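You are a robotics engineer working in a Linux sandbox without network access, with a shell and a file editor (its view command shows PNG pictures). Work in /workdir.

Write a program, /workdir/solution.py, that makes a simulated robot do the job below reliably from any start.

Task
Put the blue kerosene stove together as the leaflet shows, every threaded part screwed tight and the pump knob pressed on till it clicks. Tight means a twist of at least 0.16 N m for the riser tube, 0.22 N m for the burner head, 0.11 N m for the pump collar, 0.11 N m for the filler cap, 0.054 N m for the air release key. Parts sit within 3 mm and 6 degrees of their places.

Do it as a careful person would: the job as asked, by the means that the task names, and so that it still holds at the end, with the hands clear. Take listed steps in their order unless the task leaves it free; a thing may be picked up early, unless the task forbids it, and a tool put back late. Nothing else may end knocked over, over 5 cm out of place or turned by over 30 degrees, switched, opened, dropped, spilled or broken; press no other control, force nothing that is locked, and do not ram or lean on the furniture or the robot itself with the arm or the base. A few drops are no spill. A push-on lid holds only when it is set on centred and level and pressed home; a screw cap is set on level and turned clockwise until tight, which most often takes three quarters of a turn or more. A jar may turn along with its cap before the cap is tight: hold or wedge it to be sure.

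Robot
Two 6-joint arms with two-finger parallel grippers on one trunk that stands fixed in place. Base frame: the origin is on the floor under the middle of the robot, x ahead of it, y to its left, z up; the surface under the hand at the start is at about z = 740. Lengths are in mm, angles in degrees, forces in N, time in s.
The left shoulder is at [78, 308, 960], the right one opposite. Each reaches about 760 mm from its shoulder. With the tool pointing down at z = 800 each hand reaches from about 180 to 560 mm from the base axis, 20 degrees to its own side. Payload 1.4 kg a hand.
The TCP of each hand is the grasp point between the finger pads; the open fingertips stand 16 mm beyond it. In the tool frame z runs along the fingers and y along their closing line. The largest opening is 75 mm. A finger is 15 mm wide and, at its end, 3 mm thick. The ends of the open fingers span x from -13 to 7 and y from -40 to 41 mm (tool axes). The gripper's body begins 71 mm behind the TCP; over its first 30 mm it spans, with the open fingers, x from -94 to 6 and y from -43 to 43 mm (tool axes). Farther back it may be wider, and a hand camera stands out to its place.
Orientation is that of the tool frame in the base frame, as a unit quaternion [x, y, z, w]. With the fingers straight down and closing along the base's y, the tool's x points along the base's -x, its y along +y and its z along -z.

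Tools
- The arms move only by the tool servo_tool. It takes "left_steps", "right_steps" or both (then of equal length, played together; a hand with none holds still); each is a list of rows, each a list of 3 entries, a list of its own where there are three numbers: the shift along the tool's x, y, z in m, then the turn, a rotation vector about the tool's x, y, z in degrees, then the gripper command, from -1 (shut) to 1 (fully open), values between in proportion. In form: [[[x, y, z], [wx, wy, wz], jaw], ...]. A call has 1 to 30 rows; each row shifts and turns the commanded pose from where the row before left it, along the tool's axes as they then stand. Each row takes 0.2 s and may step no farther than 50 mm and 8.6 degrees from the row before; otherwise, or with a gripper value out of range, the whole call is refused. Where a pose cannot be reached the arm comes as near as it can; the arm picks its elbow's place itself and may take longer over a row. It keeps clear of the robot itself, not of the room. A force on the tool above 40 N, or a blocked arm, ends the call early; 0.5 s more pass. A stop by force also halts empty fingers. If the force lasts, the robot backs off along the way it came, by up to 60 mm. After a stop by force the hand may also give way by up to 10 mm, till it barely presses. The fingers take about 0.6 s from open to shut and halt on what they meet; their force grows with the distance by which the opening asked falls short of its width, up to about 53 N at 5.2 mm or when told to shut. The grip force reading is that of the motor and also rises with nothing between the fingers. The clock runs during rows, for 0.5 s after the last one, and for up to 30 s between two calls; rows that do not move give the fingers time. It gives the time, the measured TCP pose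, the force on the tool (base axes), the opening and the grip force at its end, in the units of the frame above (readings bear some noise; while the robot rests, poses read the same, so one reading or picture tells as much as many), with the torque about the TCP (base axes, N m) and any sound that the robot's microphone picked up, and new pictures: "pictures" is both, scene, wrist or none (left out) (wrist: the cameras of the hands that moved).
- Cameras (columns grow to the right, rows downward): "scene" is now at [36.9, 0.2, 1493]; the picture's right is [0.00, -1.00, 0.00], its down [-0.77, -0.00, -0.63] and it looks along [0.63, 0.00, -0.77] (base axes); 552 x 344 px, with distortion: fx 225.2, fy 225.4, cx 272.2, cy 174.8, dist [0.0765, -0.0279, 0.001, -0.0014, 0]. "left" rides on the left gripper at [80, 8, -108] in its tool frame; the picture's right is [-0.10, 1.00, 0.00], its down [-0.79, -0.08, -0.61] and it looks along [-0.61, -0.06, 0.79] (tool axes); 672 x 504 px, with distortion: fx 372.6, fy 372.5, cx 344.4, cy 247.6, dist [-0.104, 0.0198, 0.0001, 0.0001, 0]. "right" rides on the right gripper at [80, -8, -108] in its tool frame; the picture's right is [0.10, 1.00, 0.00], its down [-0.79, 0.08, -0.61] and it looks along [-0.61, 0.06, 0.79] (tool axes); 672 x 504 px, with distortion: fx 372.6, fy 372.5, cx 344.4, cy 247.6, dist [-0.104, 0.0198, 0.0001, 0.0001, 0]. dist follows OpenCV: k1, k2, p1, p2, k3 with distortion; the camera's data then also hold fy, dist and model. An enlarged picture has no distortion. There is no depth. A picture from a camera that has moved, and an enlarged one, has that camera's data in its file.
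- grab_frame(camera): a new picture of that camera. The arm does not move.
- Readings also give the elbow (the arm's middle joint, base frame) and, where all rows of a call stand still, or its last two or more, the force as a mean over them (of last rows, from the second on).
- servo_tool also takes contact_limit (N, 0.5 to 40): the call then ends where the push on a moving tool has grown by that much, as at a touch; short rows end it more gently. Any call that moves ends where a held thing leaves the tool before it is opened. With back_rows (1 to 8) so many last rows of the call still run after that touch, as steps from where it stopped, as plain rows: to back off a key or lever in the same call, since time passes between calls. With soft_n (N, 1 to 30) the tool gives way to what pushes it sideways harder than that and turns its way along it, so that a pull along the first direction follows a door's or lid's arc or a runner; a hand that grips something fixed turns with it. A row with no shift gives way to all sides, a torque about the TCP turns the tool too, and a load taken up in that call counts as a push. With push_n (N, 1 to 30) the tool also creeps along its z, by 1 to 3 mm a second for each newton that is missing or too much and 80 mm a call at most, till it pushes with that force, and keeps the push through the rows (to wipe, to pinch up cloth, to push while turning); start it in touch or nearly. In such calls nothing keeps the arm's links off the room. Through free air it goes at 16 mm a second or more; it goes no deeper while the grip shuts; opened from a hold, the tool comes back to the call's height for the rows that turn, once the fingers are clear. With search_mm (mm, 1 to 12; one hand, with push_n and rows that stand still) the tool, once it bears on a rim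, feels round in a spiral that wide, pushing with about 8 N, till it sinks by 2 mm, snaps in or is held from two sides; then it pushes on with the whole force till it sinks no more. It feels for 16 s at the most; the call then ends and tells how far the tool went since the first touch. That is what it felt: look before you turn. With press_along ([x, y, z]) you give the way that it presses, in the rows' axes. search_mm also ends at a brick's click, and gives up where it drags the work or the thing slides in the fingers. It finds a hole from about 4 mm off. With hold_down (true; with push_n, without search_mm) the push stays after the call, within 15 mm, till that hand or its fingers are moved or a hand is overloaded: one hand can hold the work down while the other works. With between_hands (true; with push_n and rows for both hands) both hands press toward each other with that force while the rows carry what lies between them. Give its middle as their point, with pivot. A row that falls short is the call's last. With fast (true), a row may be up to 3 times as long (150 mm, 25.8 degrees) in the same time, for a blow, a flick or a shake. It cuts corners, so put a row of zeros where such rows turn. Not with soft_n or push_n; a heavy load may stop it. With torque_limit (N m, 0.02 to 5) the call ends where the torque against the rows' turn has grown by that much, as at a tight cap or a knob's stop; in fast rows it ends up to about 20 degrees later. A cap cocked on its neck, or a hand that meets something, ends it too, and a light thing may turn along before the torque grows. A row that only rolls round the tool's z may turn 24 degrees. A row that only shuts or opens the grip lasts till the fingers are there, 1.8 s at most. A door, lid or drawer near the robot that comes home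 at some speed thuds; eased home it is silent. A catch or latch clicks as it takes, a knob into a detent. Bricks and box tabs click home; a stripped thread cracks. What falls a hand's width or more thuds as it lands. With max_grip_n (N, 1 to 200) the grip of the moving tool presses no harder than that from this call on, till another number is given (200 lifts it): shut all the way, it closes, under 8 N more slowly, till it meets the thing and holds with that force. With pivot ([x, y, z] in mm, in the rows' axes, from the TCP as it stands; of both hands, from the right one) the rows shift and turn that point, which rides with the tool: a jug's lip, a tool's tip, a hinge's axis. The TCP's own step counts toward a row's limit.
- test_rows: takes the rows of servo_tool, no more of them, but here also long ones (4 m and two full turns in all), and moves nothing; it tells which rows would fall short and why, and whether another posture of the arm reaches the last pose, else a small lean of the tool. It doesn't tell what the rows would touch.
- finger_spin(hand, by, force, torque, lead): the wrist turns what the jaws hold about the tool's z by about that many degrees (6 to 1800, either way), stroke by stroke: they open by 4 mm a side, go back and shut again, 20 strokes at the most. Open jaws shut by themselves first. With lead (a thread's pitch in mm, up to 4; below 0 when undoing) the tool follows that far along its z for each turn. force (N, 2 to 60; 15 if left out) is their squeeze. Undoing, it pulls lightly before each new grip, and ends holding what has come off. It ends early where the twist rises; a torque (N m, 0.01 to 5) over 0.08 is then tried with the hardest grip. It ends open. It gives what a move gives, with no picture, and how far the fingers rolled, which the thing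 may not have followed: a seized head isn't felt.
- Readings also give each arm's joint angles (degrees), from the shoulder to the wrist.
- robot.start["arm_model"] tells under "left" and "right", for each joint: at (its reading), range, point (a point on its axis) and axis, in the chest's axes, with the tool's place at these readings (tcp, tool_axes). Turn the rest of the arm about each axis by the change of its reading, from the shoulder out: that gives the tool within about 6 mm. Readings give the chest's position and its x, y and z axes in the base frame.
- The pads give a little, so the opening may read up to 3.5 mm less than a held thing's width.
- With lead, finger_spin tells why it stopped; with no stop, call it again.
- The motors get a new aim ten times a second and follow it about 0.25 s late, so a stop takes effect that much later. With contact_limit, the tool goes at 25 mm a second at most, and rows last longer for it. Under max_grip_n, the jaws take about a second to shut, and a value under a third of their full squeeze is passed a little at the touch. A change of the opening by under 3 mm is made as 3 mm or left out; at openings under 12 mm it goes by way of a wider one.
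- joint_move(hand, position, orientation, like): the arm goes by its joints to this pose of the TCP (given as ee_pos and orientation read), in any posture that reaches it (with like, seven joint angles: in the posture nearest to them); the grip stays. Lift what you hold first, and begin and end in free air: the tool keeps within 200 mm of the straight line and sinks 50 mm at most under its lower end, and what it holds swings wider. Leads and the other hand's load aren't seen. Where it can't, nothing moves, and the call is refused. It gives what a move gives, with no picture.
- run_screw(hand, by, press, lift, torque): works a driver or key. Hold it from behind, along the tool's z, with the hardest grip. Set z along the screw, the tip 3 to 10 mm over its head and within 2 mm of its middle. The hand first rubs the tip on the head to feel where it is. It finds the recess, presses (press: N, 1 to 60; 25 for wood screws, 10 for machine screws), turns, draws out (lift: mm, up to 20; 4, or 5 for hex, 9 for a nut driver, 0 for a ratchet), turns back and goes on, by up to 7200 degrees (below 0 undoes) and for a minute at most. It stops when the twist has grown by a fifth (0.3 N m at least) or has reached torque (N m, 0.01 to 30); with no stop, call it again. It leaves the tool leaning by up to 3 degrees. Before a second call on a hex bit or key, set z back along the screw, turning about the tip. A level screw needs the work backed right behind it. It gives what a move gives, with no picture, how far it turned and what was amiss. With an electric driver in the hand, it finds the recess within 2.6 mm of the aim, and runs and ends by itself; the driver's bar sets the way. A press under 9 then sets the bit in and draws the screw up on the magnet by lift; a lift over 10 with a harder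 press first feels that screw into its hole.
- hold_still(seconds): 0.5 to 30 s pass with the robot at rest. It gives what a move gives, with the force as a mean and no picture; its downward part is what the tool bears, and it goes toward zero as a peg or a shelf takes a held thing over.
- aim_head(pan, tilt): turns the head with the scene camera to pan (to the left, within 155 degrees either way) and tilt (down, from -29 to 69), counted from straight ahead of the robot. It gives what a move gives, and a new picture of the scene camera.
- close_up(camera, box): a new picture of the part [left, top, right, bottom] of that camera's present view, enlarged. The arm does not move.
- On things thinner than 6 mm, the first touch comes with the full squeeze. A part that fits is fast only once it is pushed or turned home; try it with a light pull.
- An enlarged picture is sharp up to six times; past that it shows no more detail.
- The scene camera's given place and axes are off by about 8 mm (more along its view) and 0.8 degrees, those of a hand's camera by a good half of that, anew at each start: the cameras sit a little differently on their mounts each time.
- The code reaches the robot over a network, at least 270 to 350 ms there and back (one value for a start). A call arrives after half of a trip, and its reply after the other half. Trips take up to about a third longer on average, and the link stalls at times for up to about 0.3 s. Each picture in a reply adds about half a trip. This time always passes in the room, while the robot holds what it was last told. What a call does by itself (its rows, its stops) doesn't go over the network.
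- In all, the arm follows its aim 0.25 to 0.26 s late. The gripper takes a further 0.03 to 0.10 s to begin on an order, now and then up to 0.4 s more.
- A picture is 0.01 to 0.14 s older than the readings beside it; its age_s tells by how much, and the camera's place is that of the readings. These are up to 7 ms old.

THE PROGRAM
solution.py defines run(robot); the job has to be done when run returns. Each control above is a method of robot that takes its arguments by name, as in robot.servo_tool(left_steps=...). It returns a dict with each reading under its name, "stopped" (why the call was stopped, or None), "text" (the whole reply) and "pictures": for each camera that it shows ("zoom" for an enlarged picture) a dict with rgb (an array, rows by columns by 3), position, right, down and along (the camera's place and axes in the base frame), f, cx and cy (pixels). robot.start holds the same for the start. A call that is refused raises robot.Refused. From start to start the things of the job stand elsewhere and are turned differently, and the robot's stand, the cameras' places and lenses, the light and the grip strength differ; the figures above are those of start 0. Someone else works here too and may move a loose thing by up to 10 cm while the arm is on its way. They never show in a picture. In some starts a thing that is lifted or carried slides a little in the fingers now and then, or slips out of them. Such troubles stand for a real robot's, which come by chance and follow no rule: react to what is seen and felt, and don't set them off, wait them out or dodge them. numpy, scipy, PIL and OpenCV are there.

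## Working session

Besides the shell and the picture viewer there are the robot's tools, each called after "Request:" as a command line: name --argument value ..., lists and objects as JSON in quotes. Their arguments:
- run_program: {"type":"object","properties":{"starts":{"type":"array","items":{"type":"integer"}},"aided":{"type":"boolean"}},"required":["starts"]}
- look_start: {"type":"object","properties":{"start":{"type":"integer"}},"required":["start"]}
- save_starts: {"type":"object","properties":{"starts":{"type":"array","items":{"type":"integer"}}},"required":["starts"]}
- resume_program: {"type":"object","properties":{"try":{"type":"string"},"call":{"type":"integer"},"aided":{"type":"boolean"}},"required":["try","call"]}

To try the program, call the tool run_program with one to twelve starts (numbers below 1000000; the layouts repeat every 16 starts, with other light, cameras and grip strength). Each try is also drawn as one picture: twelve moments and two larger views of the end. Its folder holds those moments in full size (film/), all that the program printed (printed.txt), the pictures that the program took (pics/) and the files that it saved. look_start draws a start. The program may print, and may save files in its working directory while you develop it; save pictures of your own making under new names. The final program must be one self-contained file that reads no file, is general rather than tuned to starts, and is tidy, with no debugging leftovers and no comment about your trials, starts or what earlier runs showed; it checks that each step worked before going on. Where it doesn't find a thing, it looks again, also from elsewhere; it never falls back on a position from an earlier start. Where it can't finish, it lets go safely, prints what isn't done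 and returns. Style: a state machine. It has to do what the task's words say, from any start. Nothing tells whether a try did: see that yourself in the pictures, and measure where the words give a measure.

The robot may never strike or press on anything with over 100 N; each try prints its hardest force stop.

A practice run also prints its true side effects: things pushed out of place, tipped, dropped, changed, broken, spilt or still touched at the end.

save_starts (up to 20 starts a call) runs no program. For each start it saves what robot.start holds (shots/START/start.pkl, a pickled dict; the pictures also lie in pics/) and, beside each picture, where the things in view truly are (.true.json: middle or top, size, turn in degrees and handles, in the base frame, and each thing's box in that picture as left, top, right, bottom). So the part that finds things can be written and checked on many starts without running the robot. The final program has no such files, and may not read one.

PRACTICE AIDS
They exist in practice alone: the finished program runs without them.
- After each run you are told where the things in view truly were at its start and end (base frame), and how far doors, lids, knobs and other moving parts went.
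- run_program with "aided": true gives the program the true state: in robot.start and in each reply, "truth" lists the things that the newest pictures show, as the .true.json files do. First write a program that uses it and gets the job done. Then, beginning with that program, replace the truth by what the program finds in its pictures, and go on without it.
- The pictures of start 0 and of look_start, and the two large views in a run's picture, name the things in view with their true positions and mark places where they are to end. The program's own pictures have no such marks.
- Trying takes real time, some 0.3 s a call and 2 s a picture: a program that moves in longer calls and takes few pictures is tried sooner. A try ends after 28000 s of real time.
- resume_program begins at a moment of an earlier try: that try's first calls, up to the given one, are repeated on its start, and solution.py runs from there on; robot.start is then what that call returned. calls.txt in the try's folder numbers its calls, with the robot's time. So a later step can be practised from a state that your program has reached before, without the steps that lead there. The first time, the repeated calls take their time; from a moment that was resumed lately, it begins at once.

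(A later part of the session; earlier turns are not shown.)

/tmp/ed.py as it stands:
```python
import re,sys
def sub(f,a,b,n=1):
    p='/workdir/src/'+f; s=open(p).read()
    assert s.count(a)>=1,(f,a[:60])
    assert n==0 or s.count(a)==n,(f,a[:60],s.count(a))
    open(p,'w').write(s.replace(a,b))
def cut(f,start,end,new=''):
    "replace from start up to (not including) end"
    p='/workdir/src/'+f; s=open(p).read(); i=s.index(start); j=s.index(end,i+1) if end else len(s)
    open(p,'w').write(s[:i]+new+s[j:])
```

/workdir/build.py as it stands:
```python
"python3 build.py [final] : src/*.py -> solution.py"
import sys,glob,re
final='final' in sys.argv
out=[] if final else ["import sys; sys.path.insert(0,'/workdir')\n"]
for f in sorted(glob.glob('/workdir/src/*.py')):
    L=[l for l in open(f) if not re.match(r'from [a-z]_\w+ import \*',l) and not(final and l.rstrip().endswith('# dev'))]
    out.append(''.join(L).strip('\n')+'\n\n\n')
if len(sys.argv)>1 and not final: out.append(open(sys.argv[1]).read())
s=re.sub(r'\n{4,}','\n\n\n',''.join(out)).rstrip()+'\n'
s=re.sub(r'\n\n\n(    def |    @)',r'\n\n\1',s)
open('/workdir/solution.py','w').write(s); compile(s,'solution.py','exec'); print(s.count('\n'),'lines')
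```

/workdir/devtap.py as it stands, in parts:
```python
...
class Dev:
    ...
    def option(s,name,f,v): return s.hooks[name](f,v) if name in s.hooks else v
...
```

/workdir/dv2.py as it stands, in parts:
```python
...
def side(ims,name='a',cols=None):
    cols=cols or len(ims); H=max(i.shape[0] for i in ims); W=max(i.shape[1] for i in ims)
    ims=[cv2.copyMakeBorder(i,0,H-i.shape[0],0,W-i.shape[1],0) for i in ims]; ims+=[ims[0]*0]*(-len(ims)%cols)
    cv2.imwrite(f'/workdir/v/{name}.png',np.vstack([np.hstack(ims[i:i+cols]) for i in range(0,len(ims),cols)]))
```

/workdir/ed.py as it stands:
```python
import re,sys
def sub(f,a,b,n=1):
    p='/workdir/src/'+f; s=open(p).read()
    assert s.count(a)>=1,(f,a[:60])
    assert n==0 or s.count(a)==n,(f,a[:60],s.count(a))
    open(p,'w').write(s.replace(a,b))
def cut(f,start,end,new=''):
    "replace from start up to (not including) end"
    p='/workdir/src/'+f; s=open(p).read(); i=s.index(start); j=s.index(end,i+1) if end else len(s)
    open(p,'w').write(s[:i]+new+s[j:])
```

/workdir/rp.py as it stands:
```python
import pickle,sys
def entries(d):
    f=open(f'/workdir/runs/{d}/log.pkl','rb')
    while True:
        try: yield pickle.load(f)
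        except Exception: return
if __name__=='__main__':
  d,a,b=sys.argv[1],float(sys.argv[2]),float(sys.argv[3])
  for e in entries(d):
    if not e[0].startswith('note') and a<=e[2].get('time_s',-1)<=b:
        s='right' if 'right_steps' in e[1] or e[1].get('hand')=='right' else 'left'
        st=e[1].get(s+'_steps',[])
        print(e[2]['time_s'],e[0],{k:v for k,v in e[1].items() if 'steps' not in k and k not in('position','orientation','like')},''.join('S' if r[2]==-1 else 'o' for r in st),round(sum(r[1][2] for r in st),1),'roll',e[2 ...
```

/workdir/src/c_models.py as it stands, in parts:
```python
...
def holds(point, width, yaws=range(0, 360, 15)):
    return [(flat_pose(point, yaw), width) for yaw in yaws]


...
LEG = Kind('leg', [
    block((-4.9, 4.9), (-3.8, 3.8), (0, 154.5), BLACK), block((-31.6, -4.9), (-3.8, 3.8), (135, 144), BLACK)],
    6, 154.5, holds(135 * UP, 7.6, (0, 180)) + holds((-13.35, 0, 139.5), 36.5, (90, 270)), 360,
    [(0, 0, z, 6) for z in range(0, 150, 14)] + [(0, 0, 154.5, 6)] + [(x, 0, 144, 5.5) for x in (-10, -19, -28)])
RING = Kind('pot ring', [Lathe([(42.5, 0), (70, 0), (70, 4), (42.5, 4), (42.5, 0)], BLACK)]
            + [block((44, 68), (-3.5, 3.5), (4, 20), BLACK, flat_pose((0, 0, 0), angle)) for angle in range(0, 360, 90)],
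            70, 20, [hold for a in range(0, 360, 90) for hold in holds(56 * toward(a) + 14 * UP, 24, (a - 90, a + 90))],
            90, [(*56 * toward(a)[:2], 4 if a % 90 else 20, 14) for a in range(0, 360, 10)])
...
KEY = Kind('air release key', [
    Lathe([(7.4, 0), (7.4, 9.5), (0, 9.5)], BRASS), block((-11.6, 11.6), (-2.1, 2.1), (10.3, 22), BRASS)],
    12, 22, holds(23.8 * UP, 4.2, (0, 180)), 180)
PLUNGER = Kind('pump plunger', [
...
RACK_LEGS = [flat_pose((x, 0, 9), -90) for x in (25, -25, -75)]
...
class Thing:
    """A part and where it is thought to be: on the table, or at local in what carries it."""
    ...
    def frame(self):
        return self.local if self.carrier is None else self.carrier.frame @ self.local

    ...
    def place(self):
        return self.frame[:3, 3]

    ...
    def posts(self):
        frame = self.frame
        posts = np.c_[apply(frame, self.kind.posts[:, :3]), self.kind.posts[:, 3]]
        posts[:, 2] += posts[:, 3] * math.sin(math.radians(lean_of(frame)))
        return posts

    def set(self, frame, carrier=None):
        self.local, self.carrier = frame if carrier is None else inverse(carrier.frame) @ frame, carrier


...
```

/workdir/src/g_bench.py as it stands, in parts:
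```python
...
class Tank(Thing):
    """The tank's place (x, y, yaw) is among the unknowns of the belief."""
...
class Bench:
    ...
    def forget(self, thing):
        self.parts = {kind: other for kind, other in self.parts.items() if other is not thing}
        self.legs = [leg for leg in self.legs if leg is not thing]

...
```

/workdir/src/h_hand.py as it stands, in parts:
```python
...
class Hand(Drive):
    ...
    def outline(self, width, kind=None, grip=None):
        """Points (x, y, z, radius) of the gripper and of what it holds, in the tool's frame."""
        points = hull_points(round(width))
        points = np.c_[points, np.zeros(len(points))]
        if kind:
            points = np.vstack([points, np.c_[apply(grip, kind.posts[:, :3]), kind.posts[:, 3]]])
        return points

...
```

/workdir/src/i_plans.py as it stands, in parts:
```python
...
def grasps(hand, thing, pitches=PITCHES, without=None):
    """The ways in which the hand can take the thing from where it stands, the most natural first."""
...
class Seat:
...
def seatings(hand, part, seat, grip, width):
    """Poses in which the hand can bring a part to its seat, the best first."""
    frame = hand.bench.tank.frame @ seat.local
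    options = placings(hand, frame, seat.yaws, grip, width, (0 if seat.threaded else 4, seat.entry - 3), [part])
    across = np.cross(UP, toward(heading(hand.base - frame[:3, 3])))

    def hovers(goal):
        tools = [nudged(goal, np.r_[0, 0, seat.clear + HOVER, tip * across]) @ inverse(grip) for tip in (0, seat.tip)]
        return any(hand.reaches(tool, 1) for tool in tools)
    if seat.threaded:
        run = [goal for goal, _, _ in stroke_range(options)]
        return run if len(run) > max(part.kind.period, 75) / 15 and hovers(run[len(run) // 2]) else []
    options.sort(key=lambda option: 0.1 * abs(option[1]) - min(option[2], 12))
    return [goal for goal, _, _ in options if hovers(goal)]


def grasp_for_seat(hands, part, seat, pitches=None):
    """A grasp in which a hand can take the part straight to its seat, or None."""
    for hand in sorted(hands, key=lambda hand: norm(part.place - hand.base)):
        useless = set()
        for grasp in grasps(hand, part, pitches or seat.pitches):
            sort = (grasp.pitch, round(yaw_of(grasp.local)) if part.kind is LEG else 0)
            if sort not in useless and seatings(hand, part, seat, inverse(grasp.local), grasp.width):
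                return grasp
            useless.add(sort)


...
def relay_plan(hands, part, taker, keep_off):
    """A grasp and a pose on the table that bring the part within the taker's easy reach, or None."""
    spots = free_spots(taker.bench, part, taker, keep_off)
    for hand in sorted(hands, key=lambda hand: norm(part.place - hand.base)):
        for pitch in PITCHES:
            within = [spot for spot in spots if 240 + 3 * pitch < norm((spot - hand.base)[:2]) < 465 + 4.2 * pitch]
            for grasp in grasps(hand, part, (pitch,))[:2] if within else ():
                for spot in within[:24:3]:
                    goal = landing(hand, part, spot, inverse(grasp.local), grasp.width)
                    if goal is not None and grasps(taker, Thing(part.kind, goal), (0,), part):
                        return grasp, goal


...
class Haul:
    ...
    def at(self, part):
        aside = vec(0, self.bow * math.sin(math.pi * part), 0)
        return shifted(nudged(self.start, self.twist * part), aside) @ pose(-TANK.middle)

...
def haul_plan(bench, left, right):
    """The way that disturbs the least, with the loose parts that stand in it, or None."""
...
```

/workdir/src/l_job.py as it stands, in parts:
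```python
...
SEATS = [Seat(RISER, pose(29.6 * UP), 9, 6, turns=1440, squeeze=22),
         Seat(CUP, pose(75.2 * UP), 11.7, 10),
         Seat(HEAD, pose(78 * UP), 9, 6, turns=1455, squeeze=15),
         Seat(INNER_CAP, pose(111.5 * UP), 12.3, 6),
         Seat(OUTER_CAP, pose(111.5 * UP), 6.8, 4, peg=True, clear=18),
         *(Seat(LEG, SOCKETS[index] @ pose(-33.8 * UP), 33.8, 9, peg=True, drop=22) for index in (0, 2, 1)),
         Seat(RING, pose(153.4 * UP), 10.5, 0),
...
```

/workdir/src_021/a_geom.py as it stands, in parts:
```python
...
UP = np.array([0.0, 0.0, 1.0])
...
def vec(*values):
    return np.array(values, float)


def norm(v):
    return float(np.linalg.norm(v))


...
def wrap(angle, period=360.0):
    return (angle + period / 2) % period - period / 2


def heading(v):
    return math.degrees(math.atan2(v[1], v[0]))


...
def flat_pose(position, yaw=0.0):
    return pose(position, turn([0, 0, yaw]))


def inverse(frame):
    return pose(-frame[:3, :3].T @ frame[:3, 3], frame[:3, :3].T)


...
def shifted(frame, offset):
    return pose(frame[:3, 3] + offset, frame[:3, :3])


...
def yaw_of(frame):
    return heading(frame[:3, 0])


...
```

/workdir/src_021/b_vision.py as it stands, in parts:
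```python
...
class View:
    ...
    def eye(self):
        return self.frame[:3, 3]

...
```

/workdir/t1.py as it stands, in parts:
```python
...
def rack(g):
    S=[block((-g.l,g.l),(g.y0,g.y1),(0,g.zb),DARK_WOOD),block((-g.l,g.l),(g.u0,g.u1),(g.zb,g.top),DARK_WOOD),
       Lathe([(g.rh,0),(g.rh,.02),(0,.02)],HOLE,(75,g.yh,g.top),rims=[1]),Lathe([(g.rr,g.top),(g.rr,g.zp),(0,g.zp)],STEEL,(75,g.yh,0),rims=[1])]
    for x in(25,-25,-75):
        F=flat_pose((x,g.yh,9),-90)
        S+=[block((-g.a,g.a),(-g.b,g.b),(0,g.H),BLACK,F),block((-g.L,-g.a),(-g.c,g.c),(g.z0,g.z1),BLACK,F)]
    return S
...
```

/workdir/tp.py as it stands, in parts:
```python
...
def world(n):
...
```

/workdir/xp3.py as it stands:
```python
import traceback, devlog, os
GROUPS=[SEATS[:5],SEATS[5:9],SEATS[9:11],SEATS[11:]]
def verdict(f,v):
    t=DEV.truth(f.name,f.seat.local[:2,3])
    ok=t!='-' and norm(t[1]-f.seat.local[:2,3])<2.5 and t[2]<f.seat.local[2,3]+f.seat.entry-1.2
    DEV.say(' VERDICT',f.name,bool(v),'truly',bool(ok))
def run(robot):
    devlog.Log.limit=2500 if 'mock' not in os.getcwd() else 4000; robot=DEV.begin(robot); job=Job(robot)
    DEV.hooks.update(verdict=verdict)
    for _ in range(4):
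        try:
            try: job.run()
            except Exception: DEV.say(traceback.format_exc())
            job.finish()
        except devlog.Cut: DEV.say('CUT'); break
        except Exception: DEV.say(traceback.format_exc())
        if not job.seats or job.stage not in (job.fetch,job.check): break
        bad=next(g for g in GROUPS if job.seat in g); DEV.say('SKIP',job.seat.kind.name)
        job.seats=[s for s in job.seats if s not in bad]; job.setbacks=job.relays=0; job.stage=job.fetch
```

```bash
cd /workdir && tail -n 2 m0.txt; tail -n 2 m13.txt; grep -n "tank \|haul\|put \|before " runs/mock_start13/dev.txt | grep -v sight | cut -c1-200 | head -30; grep -A12 -m1 "===== air" runs/mock_start13/dev.txt | cut -c1-150; python3 - <<'E'
from tp import *
b,L,Rr=world(13); print({k.name:(p.place[:2].round(),round(yaw_of(p.frame))) for k,p in b.parts.items()})
E
```

```text
The stove is put together.
0 sim 1088 pics 95 cpu 487
The stove is put together.
13 sim 974 pics 89 cpu 467
11:36s c24 p16 haul [324.0 50.0] 18 (riser tube)
14:42s c27 p17 before right riser tube 0 -26.7 [-1.9 1.1 .00 .00 .00 6.2]
17:59s c35 p17 put riser tube [316.4 -298.9 740.0] -
19:59s c35 p17 haul [324.0 50.0] 36 ()
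25:79s c45 p19 tank grips (16.0 21.5)
47:133s c72 p25 tank [314.8 48.1 740.0] -90.2 - (True True True True True True True True True True True True True True)
51:138s c74 p26 before left filler cap 20 -2.0 [-1.4 -.34 .00 -.00 -.00 .00]
54:158s c83 p26 put filler cap [449.8 -68.1 740.0] -
58:168s c86 p27 before right pump knob 51 -9.5 [-2.5 -.10 .00 .00 -.00 .00]
61:185s c94 p27 put pump knob [478.1 -432.1 740.0] -
67:188s c96 p28 before right riser tube 0 10.5 [-3.5 .86 .00 .00 .00 4.2]
102:265s c127 p33 before right priming cup 0 15.2 [.26 .71 .00 .00 .00 .00]
127:301s c149 p38 before right burner head 0 -2.7 [-2.9 .65 .00 .00 .00 .00]
176:418s c201 p43 before right inner burner cap 10 1.7 [.13 .03 .00 -.00 -.00 -.00]
203:457s c225 p48 before right outer burner cap 10 6.9 [-.91 -.30 .00 .00 .00 .00]
227:494s c247 p53 before left leg 0 -71.1 [-3.3 -.19 .00 .00 .00 -.19]
255:539s c272 p58 before left leg 0 105.3 [-.99 -1.1 .00 .00 .00 -.07]
284:582s c297 p63 before left leg 0 27.5 [.09 .06 .00 .00 .00 -.03]
311:620s c320 p68 before left pot ring 10 -1.6 [-5.1 1.5 .00 -.00 -.00 -2.2]
334:656s c341 p73 before right filler cap 0 5.4 [-.31 -.72 .00 .00 .00 .00]
407:767s c400 p78 before left pump plunger 20 4.3 [.40 1.2 .00 -.00 .00 .11]
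435:817s c426 p81 before right pump collar 0 -6.0 [.30 -.22 .00 .00 .00 .00]
493:930s c482 p88 before right pump knob 0 7.6 [-.00 -.07 .00 .00 .00 -.00]
748s c385 p77 ===== air release key
748s c385 p77 SETBACK Trouble('the air release key is out of reach')
748s c385 p77 STATE recover
751s c387 p77 STATE fetch
751s c387 p77 ===== air release key
751s c387 p77 SETBACK Trouble('the air release key is out of reach')
751s c387 p77 STATE recover
753s c389 p77 STATE fetch
753s c389 p77 ===== air release key
753s c389 p77 SETBACK Trouble('the air release key is out of reach')
753s c389 p77 STATE recover
755s c391 p77 STATE fetch
755s c391 p77 ===== air release key
{'pump plunger': (array([349., 260.]), -102), 'burner head': (array([ 487., -322.]), -81), 'priming cup': (array([ 391., -206.]), -54), 'riser tube': (array([ 398., -139.]), -89), 'filler cap': (array([479., 540.]), -91), 'pump collar': (array([ 459., -244.]), -85), 'air release key': (array([ 590., -389.]), -103), 'inner burner cap': (array([ 541., -165.]), -73), 'outer burner cap': (array([ 568., -236.]), -99), 'pump knob': (array([ 733., -267.]), -125), 'pot ring': (array([554., 332.]), -95)}
```

```bash
cd /workdir && cat > mover.py <<'E'
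import sys,glob,numpy as np
from rp import entries
for d in sorted(glob.glob('/workdir/runs/'+sys.argv[1])):
    d=d.split('/')[-1]; last={}; out=[]
    try: E=list(entries(d))
    except: continue
    for n,k,r in E:
        if 'truth' not in r: continue
        tcp=[np.array(r[s+'_ee_pos']) for s in('left','right')] if 'left_ee_pos' in r else []
        for t in r['truth']:
            if t['name'] in('stove leg','stove tank'): continue
            c=np.array(t['centre']); on=t['foot_top_z'][0]<742
            p=last.get(t['name'])
            held=any(np.linalg.norm(c-x)<35 for x in tcp)
            if p and p[2] and on and not held and not p[3] and np.linalg.norm(c-p[0])>8: out.append(f"{r.get('time_s',0):.0f}s {t['name'][-8:]} {p[0][:2].round()} d{(c-p[0])[:2].round()} yaw{t['yaw']-p[1]:.0f} t{t['tilt']}")
            last[t['name']]=(c,t['yaw'],on,held)
    if out: print(d[:3],d[-3:],'; '.join(out))
E
python3 mover.py '0[12][1789]_start*'; python3 - <<'E'
from tp import *
for n in range(16):
    b,L,Rr=world(n)
    if KEY in b.parts: k=b.parts[KEY]; print(n,round(norm((k.place-Rr.base)[:2])),round(wrap(yaw_of(k.frame)-heading(k.place-Rr.base),180)),[g.pitch for g in grasps(Rr,k)][:4],end=' | ')
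E
```

```text
017 208 407s ming cup [ 452. -246.] d[ 5. 69.] yaw-1 t0
018 312 440s ller cap [481. -99.] d[67. 31.] yaw2 t0
021 323 486s p collar [ 483. -321.] d[-89.  13.] yaw-2 t0
0 492 -76 [0, 0, 10, 10] | 1 484 67 [0, 0, 10, 20] | 2 479 -45 [10, 20, 28, 35] | 3 350 -42 [0, 10, 20, 28] | 4 453 -53 [0, 10, 20, 28] | 5 497 -88 [0, 0, 10, 10] | 6 321 80 [0, 10, 10, 0] | 7 429 -87 [0, 0, 10, 10] | 8 531 -67 [28, 35] | 9 409 90 [0, 0, 10, 10] | 10 374 82 [0, 10, 20, 10] | 11 543 82 [] | 12 512 -73 [0, 20, 28, 35] | 13 537 87 [] | 14 347 -70 [0, 0, 10, 10] | 15 491 82 [0, 0, 10, 10] | 
```

```bash
cd /workdir && python3 - <<'E'
from ed import *
sub('c_models.py',"holds(23.8 * UP, 4.2, (0, 180)), 180)","holds(23.8 * UP, 4.2, (0, 180)) + holds(16 * UP, 23.2, (90, 270)), 180)")
sub('i_plans.py',"""        useless = set()
        for grasp in grasps(hand, part, pitches or seat.pitches):
""","""        useless = set()
        for grasp in grasps(hand, part, pitches or seat.pitches):
            if part.kind is KEY and grasp.width > 10:
                continue
""")
sub('i_plans.py',"""                    if goal is not None and grasps(taker, Thing(part.kind, goal), (0,), part):
                        return grasp, goal""","""                    if goal is not None and any(map(fits_seat, grasps(taker, Thing(part.kind, goal), (0,), part))):
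                        return grasp, goal""")
sub('i_plans.py',"""        for grasp in grasps(hand, part, pitches or seat.pitches):
            if part.kind is KEY and grasp.width > 10:
                continue
""","""        for grasp in filter(fits_seat, grasps(hand, part, pitches or seat.pitches)):
""")
sub('i_plans.py',"def grasp_for_seat(",'''def fits_seat(grasp):
    """The key can be carried by the ends of its wing, but not turned so."""
    return grasp.thing.kind is not KEY or grasp.width < 10


def grasp_for_seat(''')
E
sed -i 's/fits_seat/is_firm/g' src/i_plans.py
cat > reach.py <<'E'
from tp import *
import l_job,sys
from l_job import SEATS
DEV.say=lambda *a:None
rng=np.random.default_rng(int(sys.argv[1]))
for n in map(int,sys.argv[2:]):
    b,L,Rr=world(n); hands=(L,Rr); t0=time.time(); out=[]
    p=haul_plan(b,L,Rr); h,way=p
    for part in way:
        pl=relay_plan(hands,part,L if part.kind is RING else Rr,h.swept) or relay_plan(hands,part,L,h.swept)
        if pl: part.set(pl[1])
        else: out.append('CLEAR '+part.kind.name)
    b.tank=Tank(b.belief,shifted(h.at(1),vec(*rng.normal(0,4,2),0)))
    def bring(part,seat):
        for _ in range(4):
            if grasp_for_seat(hands,part,seat): return True
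            pl=relay_plan(hands,part,L if part.kind is RING else Rr,np.zeros((0,4)))
            if not pl: return False
            part.set(pl[1]); out.append('r:'+part.kind.name[-5:]+str(pl[0].pitch))
    for seat in SEATS:
        part=b.parts.get(seat.kind)
        if part and part.carrier is None and seat.kind is not RING and not bring(part,seat): out.append('LAY '+part.kind.name)
    for seat in SEATS:
        if seat.kind is LEG:
            part=next((l for l in b.legs if l.carrier is b.rack and grasp_for_seat(hands,l,seat)),None)
            if not part: out.append('FAIL leg'); continue
        else:
            part=b.parts.get(seat.kind)
            if not part: continue
            if not bring(part,seat): out.append('FAIL '+part.kind.name)
        part.set(b.tank.frame@seat.local,b.tank)
    print(n,round(time.time()-t0),' '.join(out),flush=True)
E
(python3 reach.py 1 0 1 2 3 4 5 6 7 > r0.txt 2>&1 & python3 reach.py 1 8 9 10 11 12 13 14 15 > r1.txt 2>&1; wait); cat r0.txt r1.txt
```

```text
0 34 r:r cap28 r:r cap20 r:r cap20 r: knob35
1 34 r:r cap28 r:r cap20 r: knob20
2 33 r:r cap35 r:r cap20 r:e key10
3 27 r:r cap28 r:r cap20 FAIL leg
4 33 r:r cap35 r:r cap20 r:ollar28
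5 41 r:r cap28 r:ollar20 r: knob20
6 46 r:r cap20 r:r cap20 r: knob35
7 38 r:r cap28 r:r cap20 r: knob35
8 33 r:r cap28 r:r cap20 r:e key20 r: knob35
9 29 r:r cap28 r: knob42
10 32 r:r cap28 r:r cap20
11 30 r:r cap20 r:r cap42 r:e key20
12 31 r: tube28 r:r cap20 r: knob35
13 39 r:r cap20 r:e key20 r: knob51
14 47 r:g cup20 LAY filler cap r:r cap20
15 35 r:r cap20 r:r cap20 LAY pump knob FAIL pump knob
```

```bash
cd /workdir && cat > leg3.py <<'E'
from tp import *
import sys
from l_job import SEATS
DEV.say=lambda *a:None
for n in map(int,sys.argv[1:]):
    b,L,Rr=world(n); hands=(L,Rr)
    h,way=haul_plan(b,L,Rr)
    for p in way: b.forget(p)
    print(n,'rack',b.rack.place[:2].round(),round(yaw_of(b.rack.frame)),'tank',h.at(1)[:2,3].round(),round(yaw_of(h.at(1))))
    for seat in SEATS[:5]:
        if seat.kind in b.parts: b.parts[seat.kind].set(np.eye(4)); b.parts[seat.kind].local,b.parts[seat.kind].carrier=seat.local,b.tank
    for d in ((0,0),(6,0),(-6,0),(0,6),(0,-6)):
        b.tank=Tank(b.belief,shifted(h.at(1),vec(*d,0)))
        for s in SEATS[:5]:
            if s.kind in b.parts: b.parts[s.kind].carrier=b.tank
        b.legs=[Thing(LEG,l,b.rack) for l in RACK_LEGS]; out=[]
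        for seat in SEATS[5:8]:
            G=[(i,grasp_for_seat(hands,l,seat)) for i,l in enumerate(b.legs) if l.carrier is b.rack]
            out.append([f'{i}{g.hand.side[0]}{g.pitch}{"x" if g.width>10 else ""}' for i,g in G if g])
            i=next((i for i,g in G if g),None)
            if i is not None: b.legs[i].set(b.tank.frame@seat.local,b.tank)
        print('  ',d,out,flush=True)
E
(python3 leg3.py 3 5 > r0.txt 2>&1 & python3 leg3.py 14 0 > r1.txt 2>&1; wait); cat r0.txt r1.txt
```

```text
3 rack [469. 339.] -116 tank [322.  40.] -90
   (0, 0) [['0l0x', '1l10x', '2l10x'], [], ['1l10', '2l10']]
   (6, 0) [['0l0x', '1l10x', '2l10x'], [], ['1l10', '2l10']]
   (-6, 0) [['0l0x', '1l10x', '2l10x'], [], ['1l10', '2l10']]
   (0, 6) [['0l0x', '1l10x', '2l10x'], [], ['1l10', '2l10']]
   (0, -6) [['0l0x', '1l10x', '2l10x'], [], ['1l10', '2l10']]
5 rack [481. 298.] -90 tank [324.  50.] -90
   (0, 0) [['0l0x', '1l0x', '2l0x'], ['1l0x', '2l0x'], ['2l10']]
   (6, 0) [['0l0x', '1l0x', '2l0x'], ['1l0x', '2l0x'], ['2l10']]
   (-6, 0) [['0l0x', '1l0x', '2l0x'], ['1l0x', '2l0x'], ['2l10']]
   (0, 6) [['0l0x', '1l0x', '2l0x'], ['1l0x', '2l0x'], ['2l10']]
   (0, -6) [['0l0x', '1l0x', '2l0x'], ['1l0x', '2l0x'], ['2l10']]
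14 rack [362. 287.] -86 tank [322.  40.] -90
   (0, 0) [['0l0x', '1l0x', '2l0x'], ['1l0', '2l0'], ['2l0']]
   (6, 0) [['0l0x', '1l0x', '2l0x'], ['1l0', '2l0'], ['2l0']]
   (-6, 0) [['0l0x', '1l0x', '2l0x'], ['1l0x', '2l0x'], ['2l0']]
   (0, 6) [['0l0x', '1l0x', '2l0x'], ['1l0', '2l0'], ['2l0']]
   (0, -6) [['0l0x', '1l0x', '2l0x'], ['1l0', '2l0'], ['2l0']]
0 rack [400. 331.] -80 tank [322.  40.] -90
   (0, 0) [['0l0x', '1l0x', '2l0x'], ['1l0', '2l0'], ['2l0']]
   (6, 0) [['0l0x', '1l0x', '2l0x'], ['1l0', '2l0'], ['2l0']]
   (-6, 0) [['0l0x', '1l0x', '2l0x'], ['1l0x', '2l0x'], ['2l0']]
   (0, 6) [['0l0x', '1l0x', '2l0x'], ['1l0', '2l0'], ['2l0']]
   (0, -6) [['0l0x', '1l0x', '2l0x'], ['1l0', '2l0'], ['2l0']]
```

```bash
cd /workdir && cat > leg3.py <<'E'
from tp import *
import sys
from l_job import SEATS
DEV.say=lambda *a:None
for n in map(int,sys.argv[1:]):
    b,L,Rr=world(n); hands=(L,Rr)
    h,way=haul_plan(b,L,Rr)
    for p in way: b.forget(p)
    for d in ((0,0),):
        b.tank=Tank(b.belief,shifted(h.at(1),vec(*d,0))); t=time.time()
        for s in SEATS[:5]:
            if s.kind in b.parts: b.parts[s.kind].local,b.parts[s.kind].carrier=s.local,b.tank
        b.legs=[Thing(LEG,l,b.rack) for l in RACK_LEGS]; out=[]
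        for seat in SEATS[5:8]:
            G=[(i,grasp_for_seat(hands,l,seat)) for i,l in enumerate(b.legs) if l.carrier is b.rack]
            out.append(' '.join(f'{g.hand.side[0]}{g.pitch}{"x" if g.width>10 else ""}' if g else '-' for i,g in G))
        print(n,'rack',b.rack.place[:2].round(),round(yaw_of(b.rack.frame)),'tank',h.at(1)[:2,3].round(),out,round(time.time()-t),flush=True)
E
(python3 leg3.py 0 1 2 3 4 5 6 7 > r0.txt 2>&1 & python3 leg3.py 8 9 10 11 12 13 14 15 > r1.txt 2>&1; wait); cat r0.txt r1.txt
```

```text
0 rack [400. 331.] -80 tank [322.  40.] ['l0x l0x l0x', 'l0 l0 l0', 'l0 l0 l0'] 7
1 rack [412. 297.] -90 tank [324.  28.] ['l0x l0x l0x', 'l0 l0 l0', 'l0 l0 l0'] 8
2 rack [451. 355.] -103 tank [322.  40.] ['l0x l0x l10x', 'l0 l0 -', 'l0 l0 l10'] 7
3 rack [469. 339.] -116 tank [322.  40.] ['l0x l10x l10x', 'l0 - -', 'l0 l10 l10'] 7
4 rack [425. 300.] -103 tank [322.  40.] ['l0x l0x l0x', 'l0 l0 l0', 'l0 l0 l0'] 8
5 rack [481. 298.] -90 tank [324.  50.] ['l0x l0x l0x', 'l0x l0x l0x', 'l10 l10 l10'] 8
6 rack [342. 284.] -73 tank [322.  40.] ['l0x l0x l0x', 'l0 l0 l0', 'l0 l0 l0'] 7
7 rack [403. 276.] -101 tank [322.  40.] ['l0x l0x l0x', 'l0 l0 l0', 'l0 l0 l0'] 7
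8 rack [414. 353.] -105 tank [322.  40.] ['l0x l0x l0x', 'l0 l0 l0', 'l0 l0 l0'] 7
9 rack [437. 344.] -86 tank [322.  40.] ['l0x l0x l0x', 'l0 l0 l0', 'l0 l0 l0'] 8
10 rack [392. 344.] -77 tank [322.  40.] ['l0x l0x l0x', 'l0 l0 l0', 'l0 l0 l0'] 8
11 rack [397. 328.] -62 tank [322.  40.] ['l0x l0x l0x', 'l0 l0 l0', 'l0 l0 l0'] 7
12 rack [412. 347.] -70 tank [322.  40.] ['l0x l0x l0x', 'l0 l0 l0', 'l0 l0 l0'] 8
13 rack [365. 334.] -102 tank [324.  50.] ['l0x l0x l0x', 'l0 l0 l0', 'l0 l0 l0'] 8
14 rack [362. 287.] -86 tank [322.  40.] ['l0x l0x l0x', 'l0 l0 l0', 'l0 l0 l0'] 8
15 rack [458. 258.] -89 tank [322.  40.] ['l0x l0x l0x', 'l0 l0 l0', 'l0 l0 l0'] 8
```

```bash
cd /workdir && cat > leg3.py <<'E'
from tp import *
import sys
from l_job import SEATS
DEV.say=lambda *a:None
for n in map(int,sys.argv[1:]):
    b,L,Rr=world(n); hands=(L,Rr)
    h,way=haul_plan(b,L,Rr)
    for p in way: b.forget(p)
    for name,order,rev in (('201',(6,5,7),1),('021far',(5,6,7),-1)):
      res=[]
      for d in ((0,0,0),(-10,-6,-3),(8,8,3),(-10,8,0),(8,-8,0)):
        b.tank=Tank(b.belief,shifted(h.at(1),vec(*d[:2],0))@flat_pose((0,0,0),d[2]))
        for s in SEATS[:5]:
            if s.kind in b.parts: b.parts[s.kind].local,b.parts[s.kind].carrier=s.local,b.tank
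        b.legs=[Thing(LEG,l,b.rack) for l in RACK_LEGS]; out=''
        for seat in (SEATS[i] for i in order):
            g=next(filter(None,(grasp_for_seat(hands,l,seat) for l in b.legs[::rev] if l.carrier is b.rack)),None)
            if not g: out+=' FAIL'; continue
            goal=seatings(g.hand,g.thing,seat,inverse(g.local),g.width)[0]
            gap=g.hand.gap(shifted(goal,4*UP)@g.local,g.hand.outline(g.width+10),b.posts([g.thing]))
            out+=f' {g.hand.side[0]}{g.pitch}{"x" if g.width>10 else ""}:{gap:.0f}'
            g.thing.set(b.tank.frame@seat.local,b.tank)
        res.append(out)
      print(n,name,'|'.join(res),flush=True)
E
(python3 leg3.py 3 5 0 > r0.txt 2>&1 & python3 leg3.py 2 15 11 > r1.txt 2>&1; wait); cat r0.txt r1.txt
```

```text
3 201  l0:1 l10x:19 l10:45| l0x:19 l10x:19 l10:45| l0:13 l10x:19 l10:45| l0x:19 l10x:19 l10:45| l0:9 l10x:19 l10:45
3 021far  l10x:19 l0:1 l10:45| l10x:19 l0x:19 l10:45| l10x:19 l0:13 l10:45| l10x:19 l0x:19 l10:45| l10x:19 l0:9 l10:45
5 201  l0x:19 l0x:19 l10:45| l0x:19 l0x:19 l10:45| l0x:19 l0x:19 l10:45| l0x:19 l0x:19 l10:45| l0x:19 l0x:19 l10:45
5 021far  l0x:19 l0x:19 l10:45| l0x:19 l0x:19 l10:45| l0x:19 l0x:19 l10:45| l0x:19 l0x:19 l10:45| l0x:19 l0x:19 l10:45
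0 201  l0:1 l0x:19 l0:41| l0x:19 l0x:19 l0:41| l0:13 l0x:19 l0:41| l0x:19 l0x:19 l0:41| l0:9 l0x:19 l0:41
0 021far  l0x:19 l0:1 l0:41| l0x:19 l0x:19 l0:41| l0x:19 l0:13 l0:41| l0x:19 l0x:19 l0:41| l0x:19 l0:9 l0:41
2 201  l0:1 l0x:19 l10:45| l0x:19 l0x:19 l10:45| l0:13 l0x:19 l10:45| l0x:19 l0x:19 l10:45| l0:9 l0x:19 l10:45
2 021far  l10x:19 l0:1 l0:41| l10x:19 l0x:19 l0:41| l10x:19 l0:13 l0:41| l10x:19 l0x:19 l0:41| l10x:19 l0:9 l0:41
15 201  l0:1 l0x:19 l0:41| l0x:19 l0x:19 l0:41| l0:13 l0x:19 l0:41| l0x:19 l0x:19 l0:41| l0:9 l0x:19 l0:41
15 021far  l0x:19 l0:1 l0:41| l0x:19 l0x:19 l0:41| l0x:19 l0:13 l0:41| l0x:19 l0x:19 l0:41| l0x:19 l0:9 l0:41
11 201  l0:1 l0x:19 l0:41| l0x:19 l0x:19 l0:41| l0:13 l0x:19 l0:41| l0x:19 l0x:19 l0:41| l0:9 l0x:19 l0:41
11 021far  l0x:19 l0:1 l0:41| l0x:19 l0x:19 l0:41| l0x:19 l0:13 l0:41| l0x:19 l0x:19 l0:41| l0x:19 l0:9 l0:41
```

```bash
cd /workdir && python3 - <<'E'
from ed import *
sub('l_job.py',"for index in (0, 2, 1)","for index in (2, 0, 1)")
sub('i_plans.py',"""    options.sort(key=lambda option: 0.1 * abs(option[1]) - min(option[2], 12))
    return [goal for goal, _, _ in options if hovers(goal)]""","""    options.sort(key=lambda option: 0.1 * abs(option[1]) - min(option[2], 12))
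    return [goal for goal, _, gap in options if hovers(goal) and (gap > 5 or seat.kind is not LEG)]""")
sub('../leg3.py',"(('201',(6,5,7),1),('021far',(5,6,7),-1))","(('201',(5,6,7),1),)")
sub('../leg3.py',"((0,0,0),(-10,-6,-3),(8,8,3),(-10,8,0),(8,-8,0))","((0,0,0),(-12,-6,-3),(8,8,3),(-12,8,4),(3,-8,0))")
E
(python3 leg3.py 3 5 0 1 4 6 7 8 > r0.txt 2>&1 & python3 leg3.py 2 15 11 9 10 12 13 14 > r1.txt 2>&1; wait); cat r0.txt r1.txt
```

```text
3 201  l0x:19 l10x:19 l10:45| l0x:19 l10x:19 l10:45| l0:13 l10x:19 l10:45| l0x:19 l10x:19 l10:45| l0x:19 l10x:19 l10:45
5 201  l0x:19 l0x:19 l10:45| l0x:19 l0x:19 l10:45| l0x:19 l0x:19 l10:45| l0x:19 l0x:19 l10:45| l0x:19 l0x:19 l10:45
0 201  l0x:19 l0x:19 l0:41| l0x:19 l0x:19 l0:41| l0:13 l0x:19 l0:41| l0x:19 l0x:19 l0:41| l0x:19 l0x:19 l0:41
1 201  l0x:19 l0x:19 l0:41| l0x:19 l0x:19 l0:41| l0:14 l0x:19 l0:41| l0x:19 l0x:19 l0:41| l0:5 l0x:19 l0:41
4 201  l0x:19 l0x:19 l0:41| l0x:19 l0x:19 l0:41| l0:13 l0x:19 l0:41| l0x:19 l0x:19 l0:41| l0x:19 l0x:19 l0:41
6 201  l0x:19 l0x:19 l0:41| l0x:19 l0x:19 l0:41| l0:13 l0x:19 l0:41| l0x:19 l0x:19 l0:41| l0x:19 l0x:19 l0:41
7 201  l0x:19 l0x:19 l0:41| l0x:19 l0x:19 l0:41| l0:13 l0x:19 l0:41| l0x:19 l0x:19 l0:41| l0x:19 l0x:19 l0:41
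8 201  l0x:19 l0x:19 l0:41| l0x:19 l0x:19 l0:41| l0:13 l0x:19 l0:41| l0x:19 l0x:19 l0:41| l0x:19 l0x:19 l0:41
2 201  l0x:19 l0x:19 l10:45| l0x:19 l0x:19 l10:45| l0:13 l0x:19 l10:45| l0x:19 l0x:19 l10:45| l0x:19 l0x:19 l10:45
15 201  l0x:19 l0x:19 l0:41| l0x:19 l0x:19 l0:41| l0:13 l0x:19 l0:41| l0x:19 l0x:19 l0:41| l0x:19 l0x:19 l0:41
11 201  l0x:19 l0x:19 l0:41| l0x:19 l0x:19 l0:41| l0:13 l0x:19 l0:41| l0x:19 l0x:19 l0:41| l0x:19 l0x:19 l0:41
9 201  l0x:19 l0x:19 l0:41| l0x:19 l0x:19 l0:41| l0:13 l0x:19 l0:41| l0x:19 l0x:19 l0:41| l0x:19 l0x:19 l0:41
10 201  l0x:19 l0x:19 l0:41| l0x:19 l0x:19 l0:41| l0:13 l0x:19 l0:41| l0x:19 l0x:19 l0:41| l0x:19 l0x:19 l0:41
12 201  l0x:19 l0x:19 l0:41| l0x:19 l0x:19 l0:41| l0:13 l0x:19 l0:41| l0x:19 l0x:19 l0:41| l0x:19 l0x:19 l0:41
13 201  l0x:19 l0x:19 l0:41| l0x:19 l0x:19 l0:41| l0:16 l0x:19 l0:41| l0x:19 l0x:19 l0:41| l0:7 l0x:19 l0:41
14 201  l0x:30 l0x:30 l0:51| l0x:30 l0x:30 l0:51| l0:13 l0x:30 l0:51| l0x:30 l0x:30 l0:51| l0x:30 l0x:30 l0:51
```

```bash
cd /workdir && for d in runs/021_start*; do echo "$(basename $d) $(stat -c %y $d/dev.txt | cut -c12-19) $(tail -n 1 $d/dev.txt | cut -c1-110)"; done; du -sh runs; df -h /workdir | tail -1; ls runs/021_start324
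```

```text
021_start320 00:24:28 699s c270 p56 STATE fetch
021_start321 00:18:30 597s c232 p43   wrist [-.20 -.09] 12.4
021_start322 00:08:08 572s c258 p60 STATE screw
021_start323 00:33:41 855s c353 p65 CUT
021_start324 00:28:51 852s c349 p65 CUT
021_start325 00:19:51 628s c243 p45 STATE fetch
021_start327 00:32:40 852s c348 p51 CUT
021_start328 00:05:37 584s c248 p53 ===== air release key
021_start329 00:27:18 812s c314 p71 STATE fetch
021_start330 00:08:08 567s c232 p43 shut 48.8 [-.21 -.77 -.04] (T [.12 -.24] 78.0 124.0 24.0 0)
021_start331 00:31:03 747s c314 p43 STATE fetch
021_start333 00:27:23 717s c298 p59 STATE fetch
3.3G	runs
/dev/vda        252G  4.9G   77G   6% /
calls.txt
dev.txt
film
film.png
log.pkl
p
pics
printed.txt
solution.py
```

```bash
cd /workdir && python3 build.py xp3.py
```

```text
2459 lines
```

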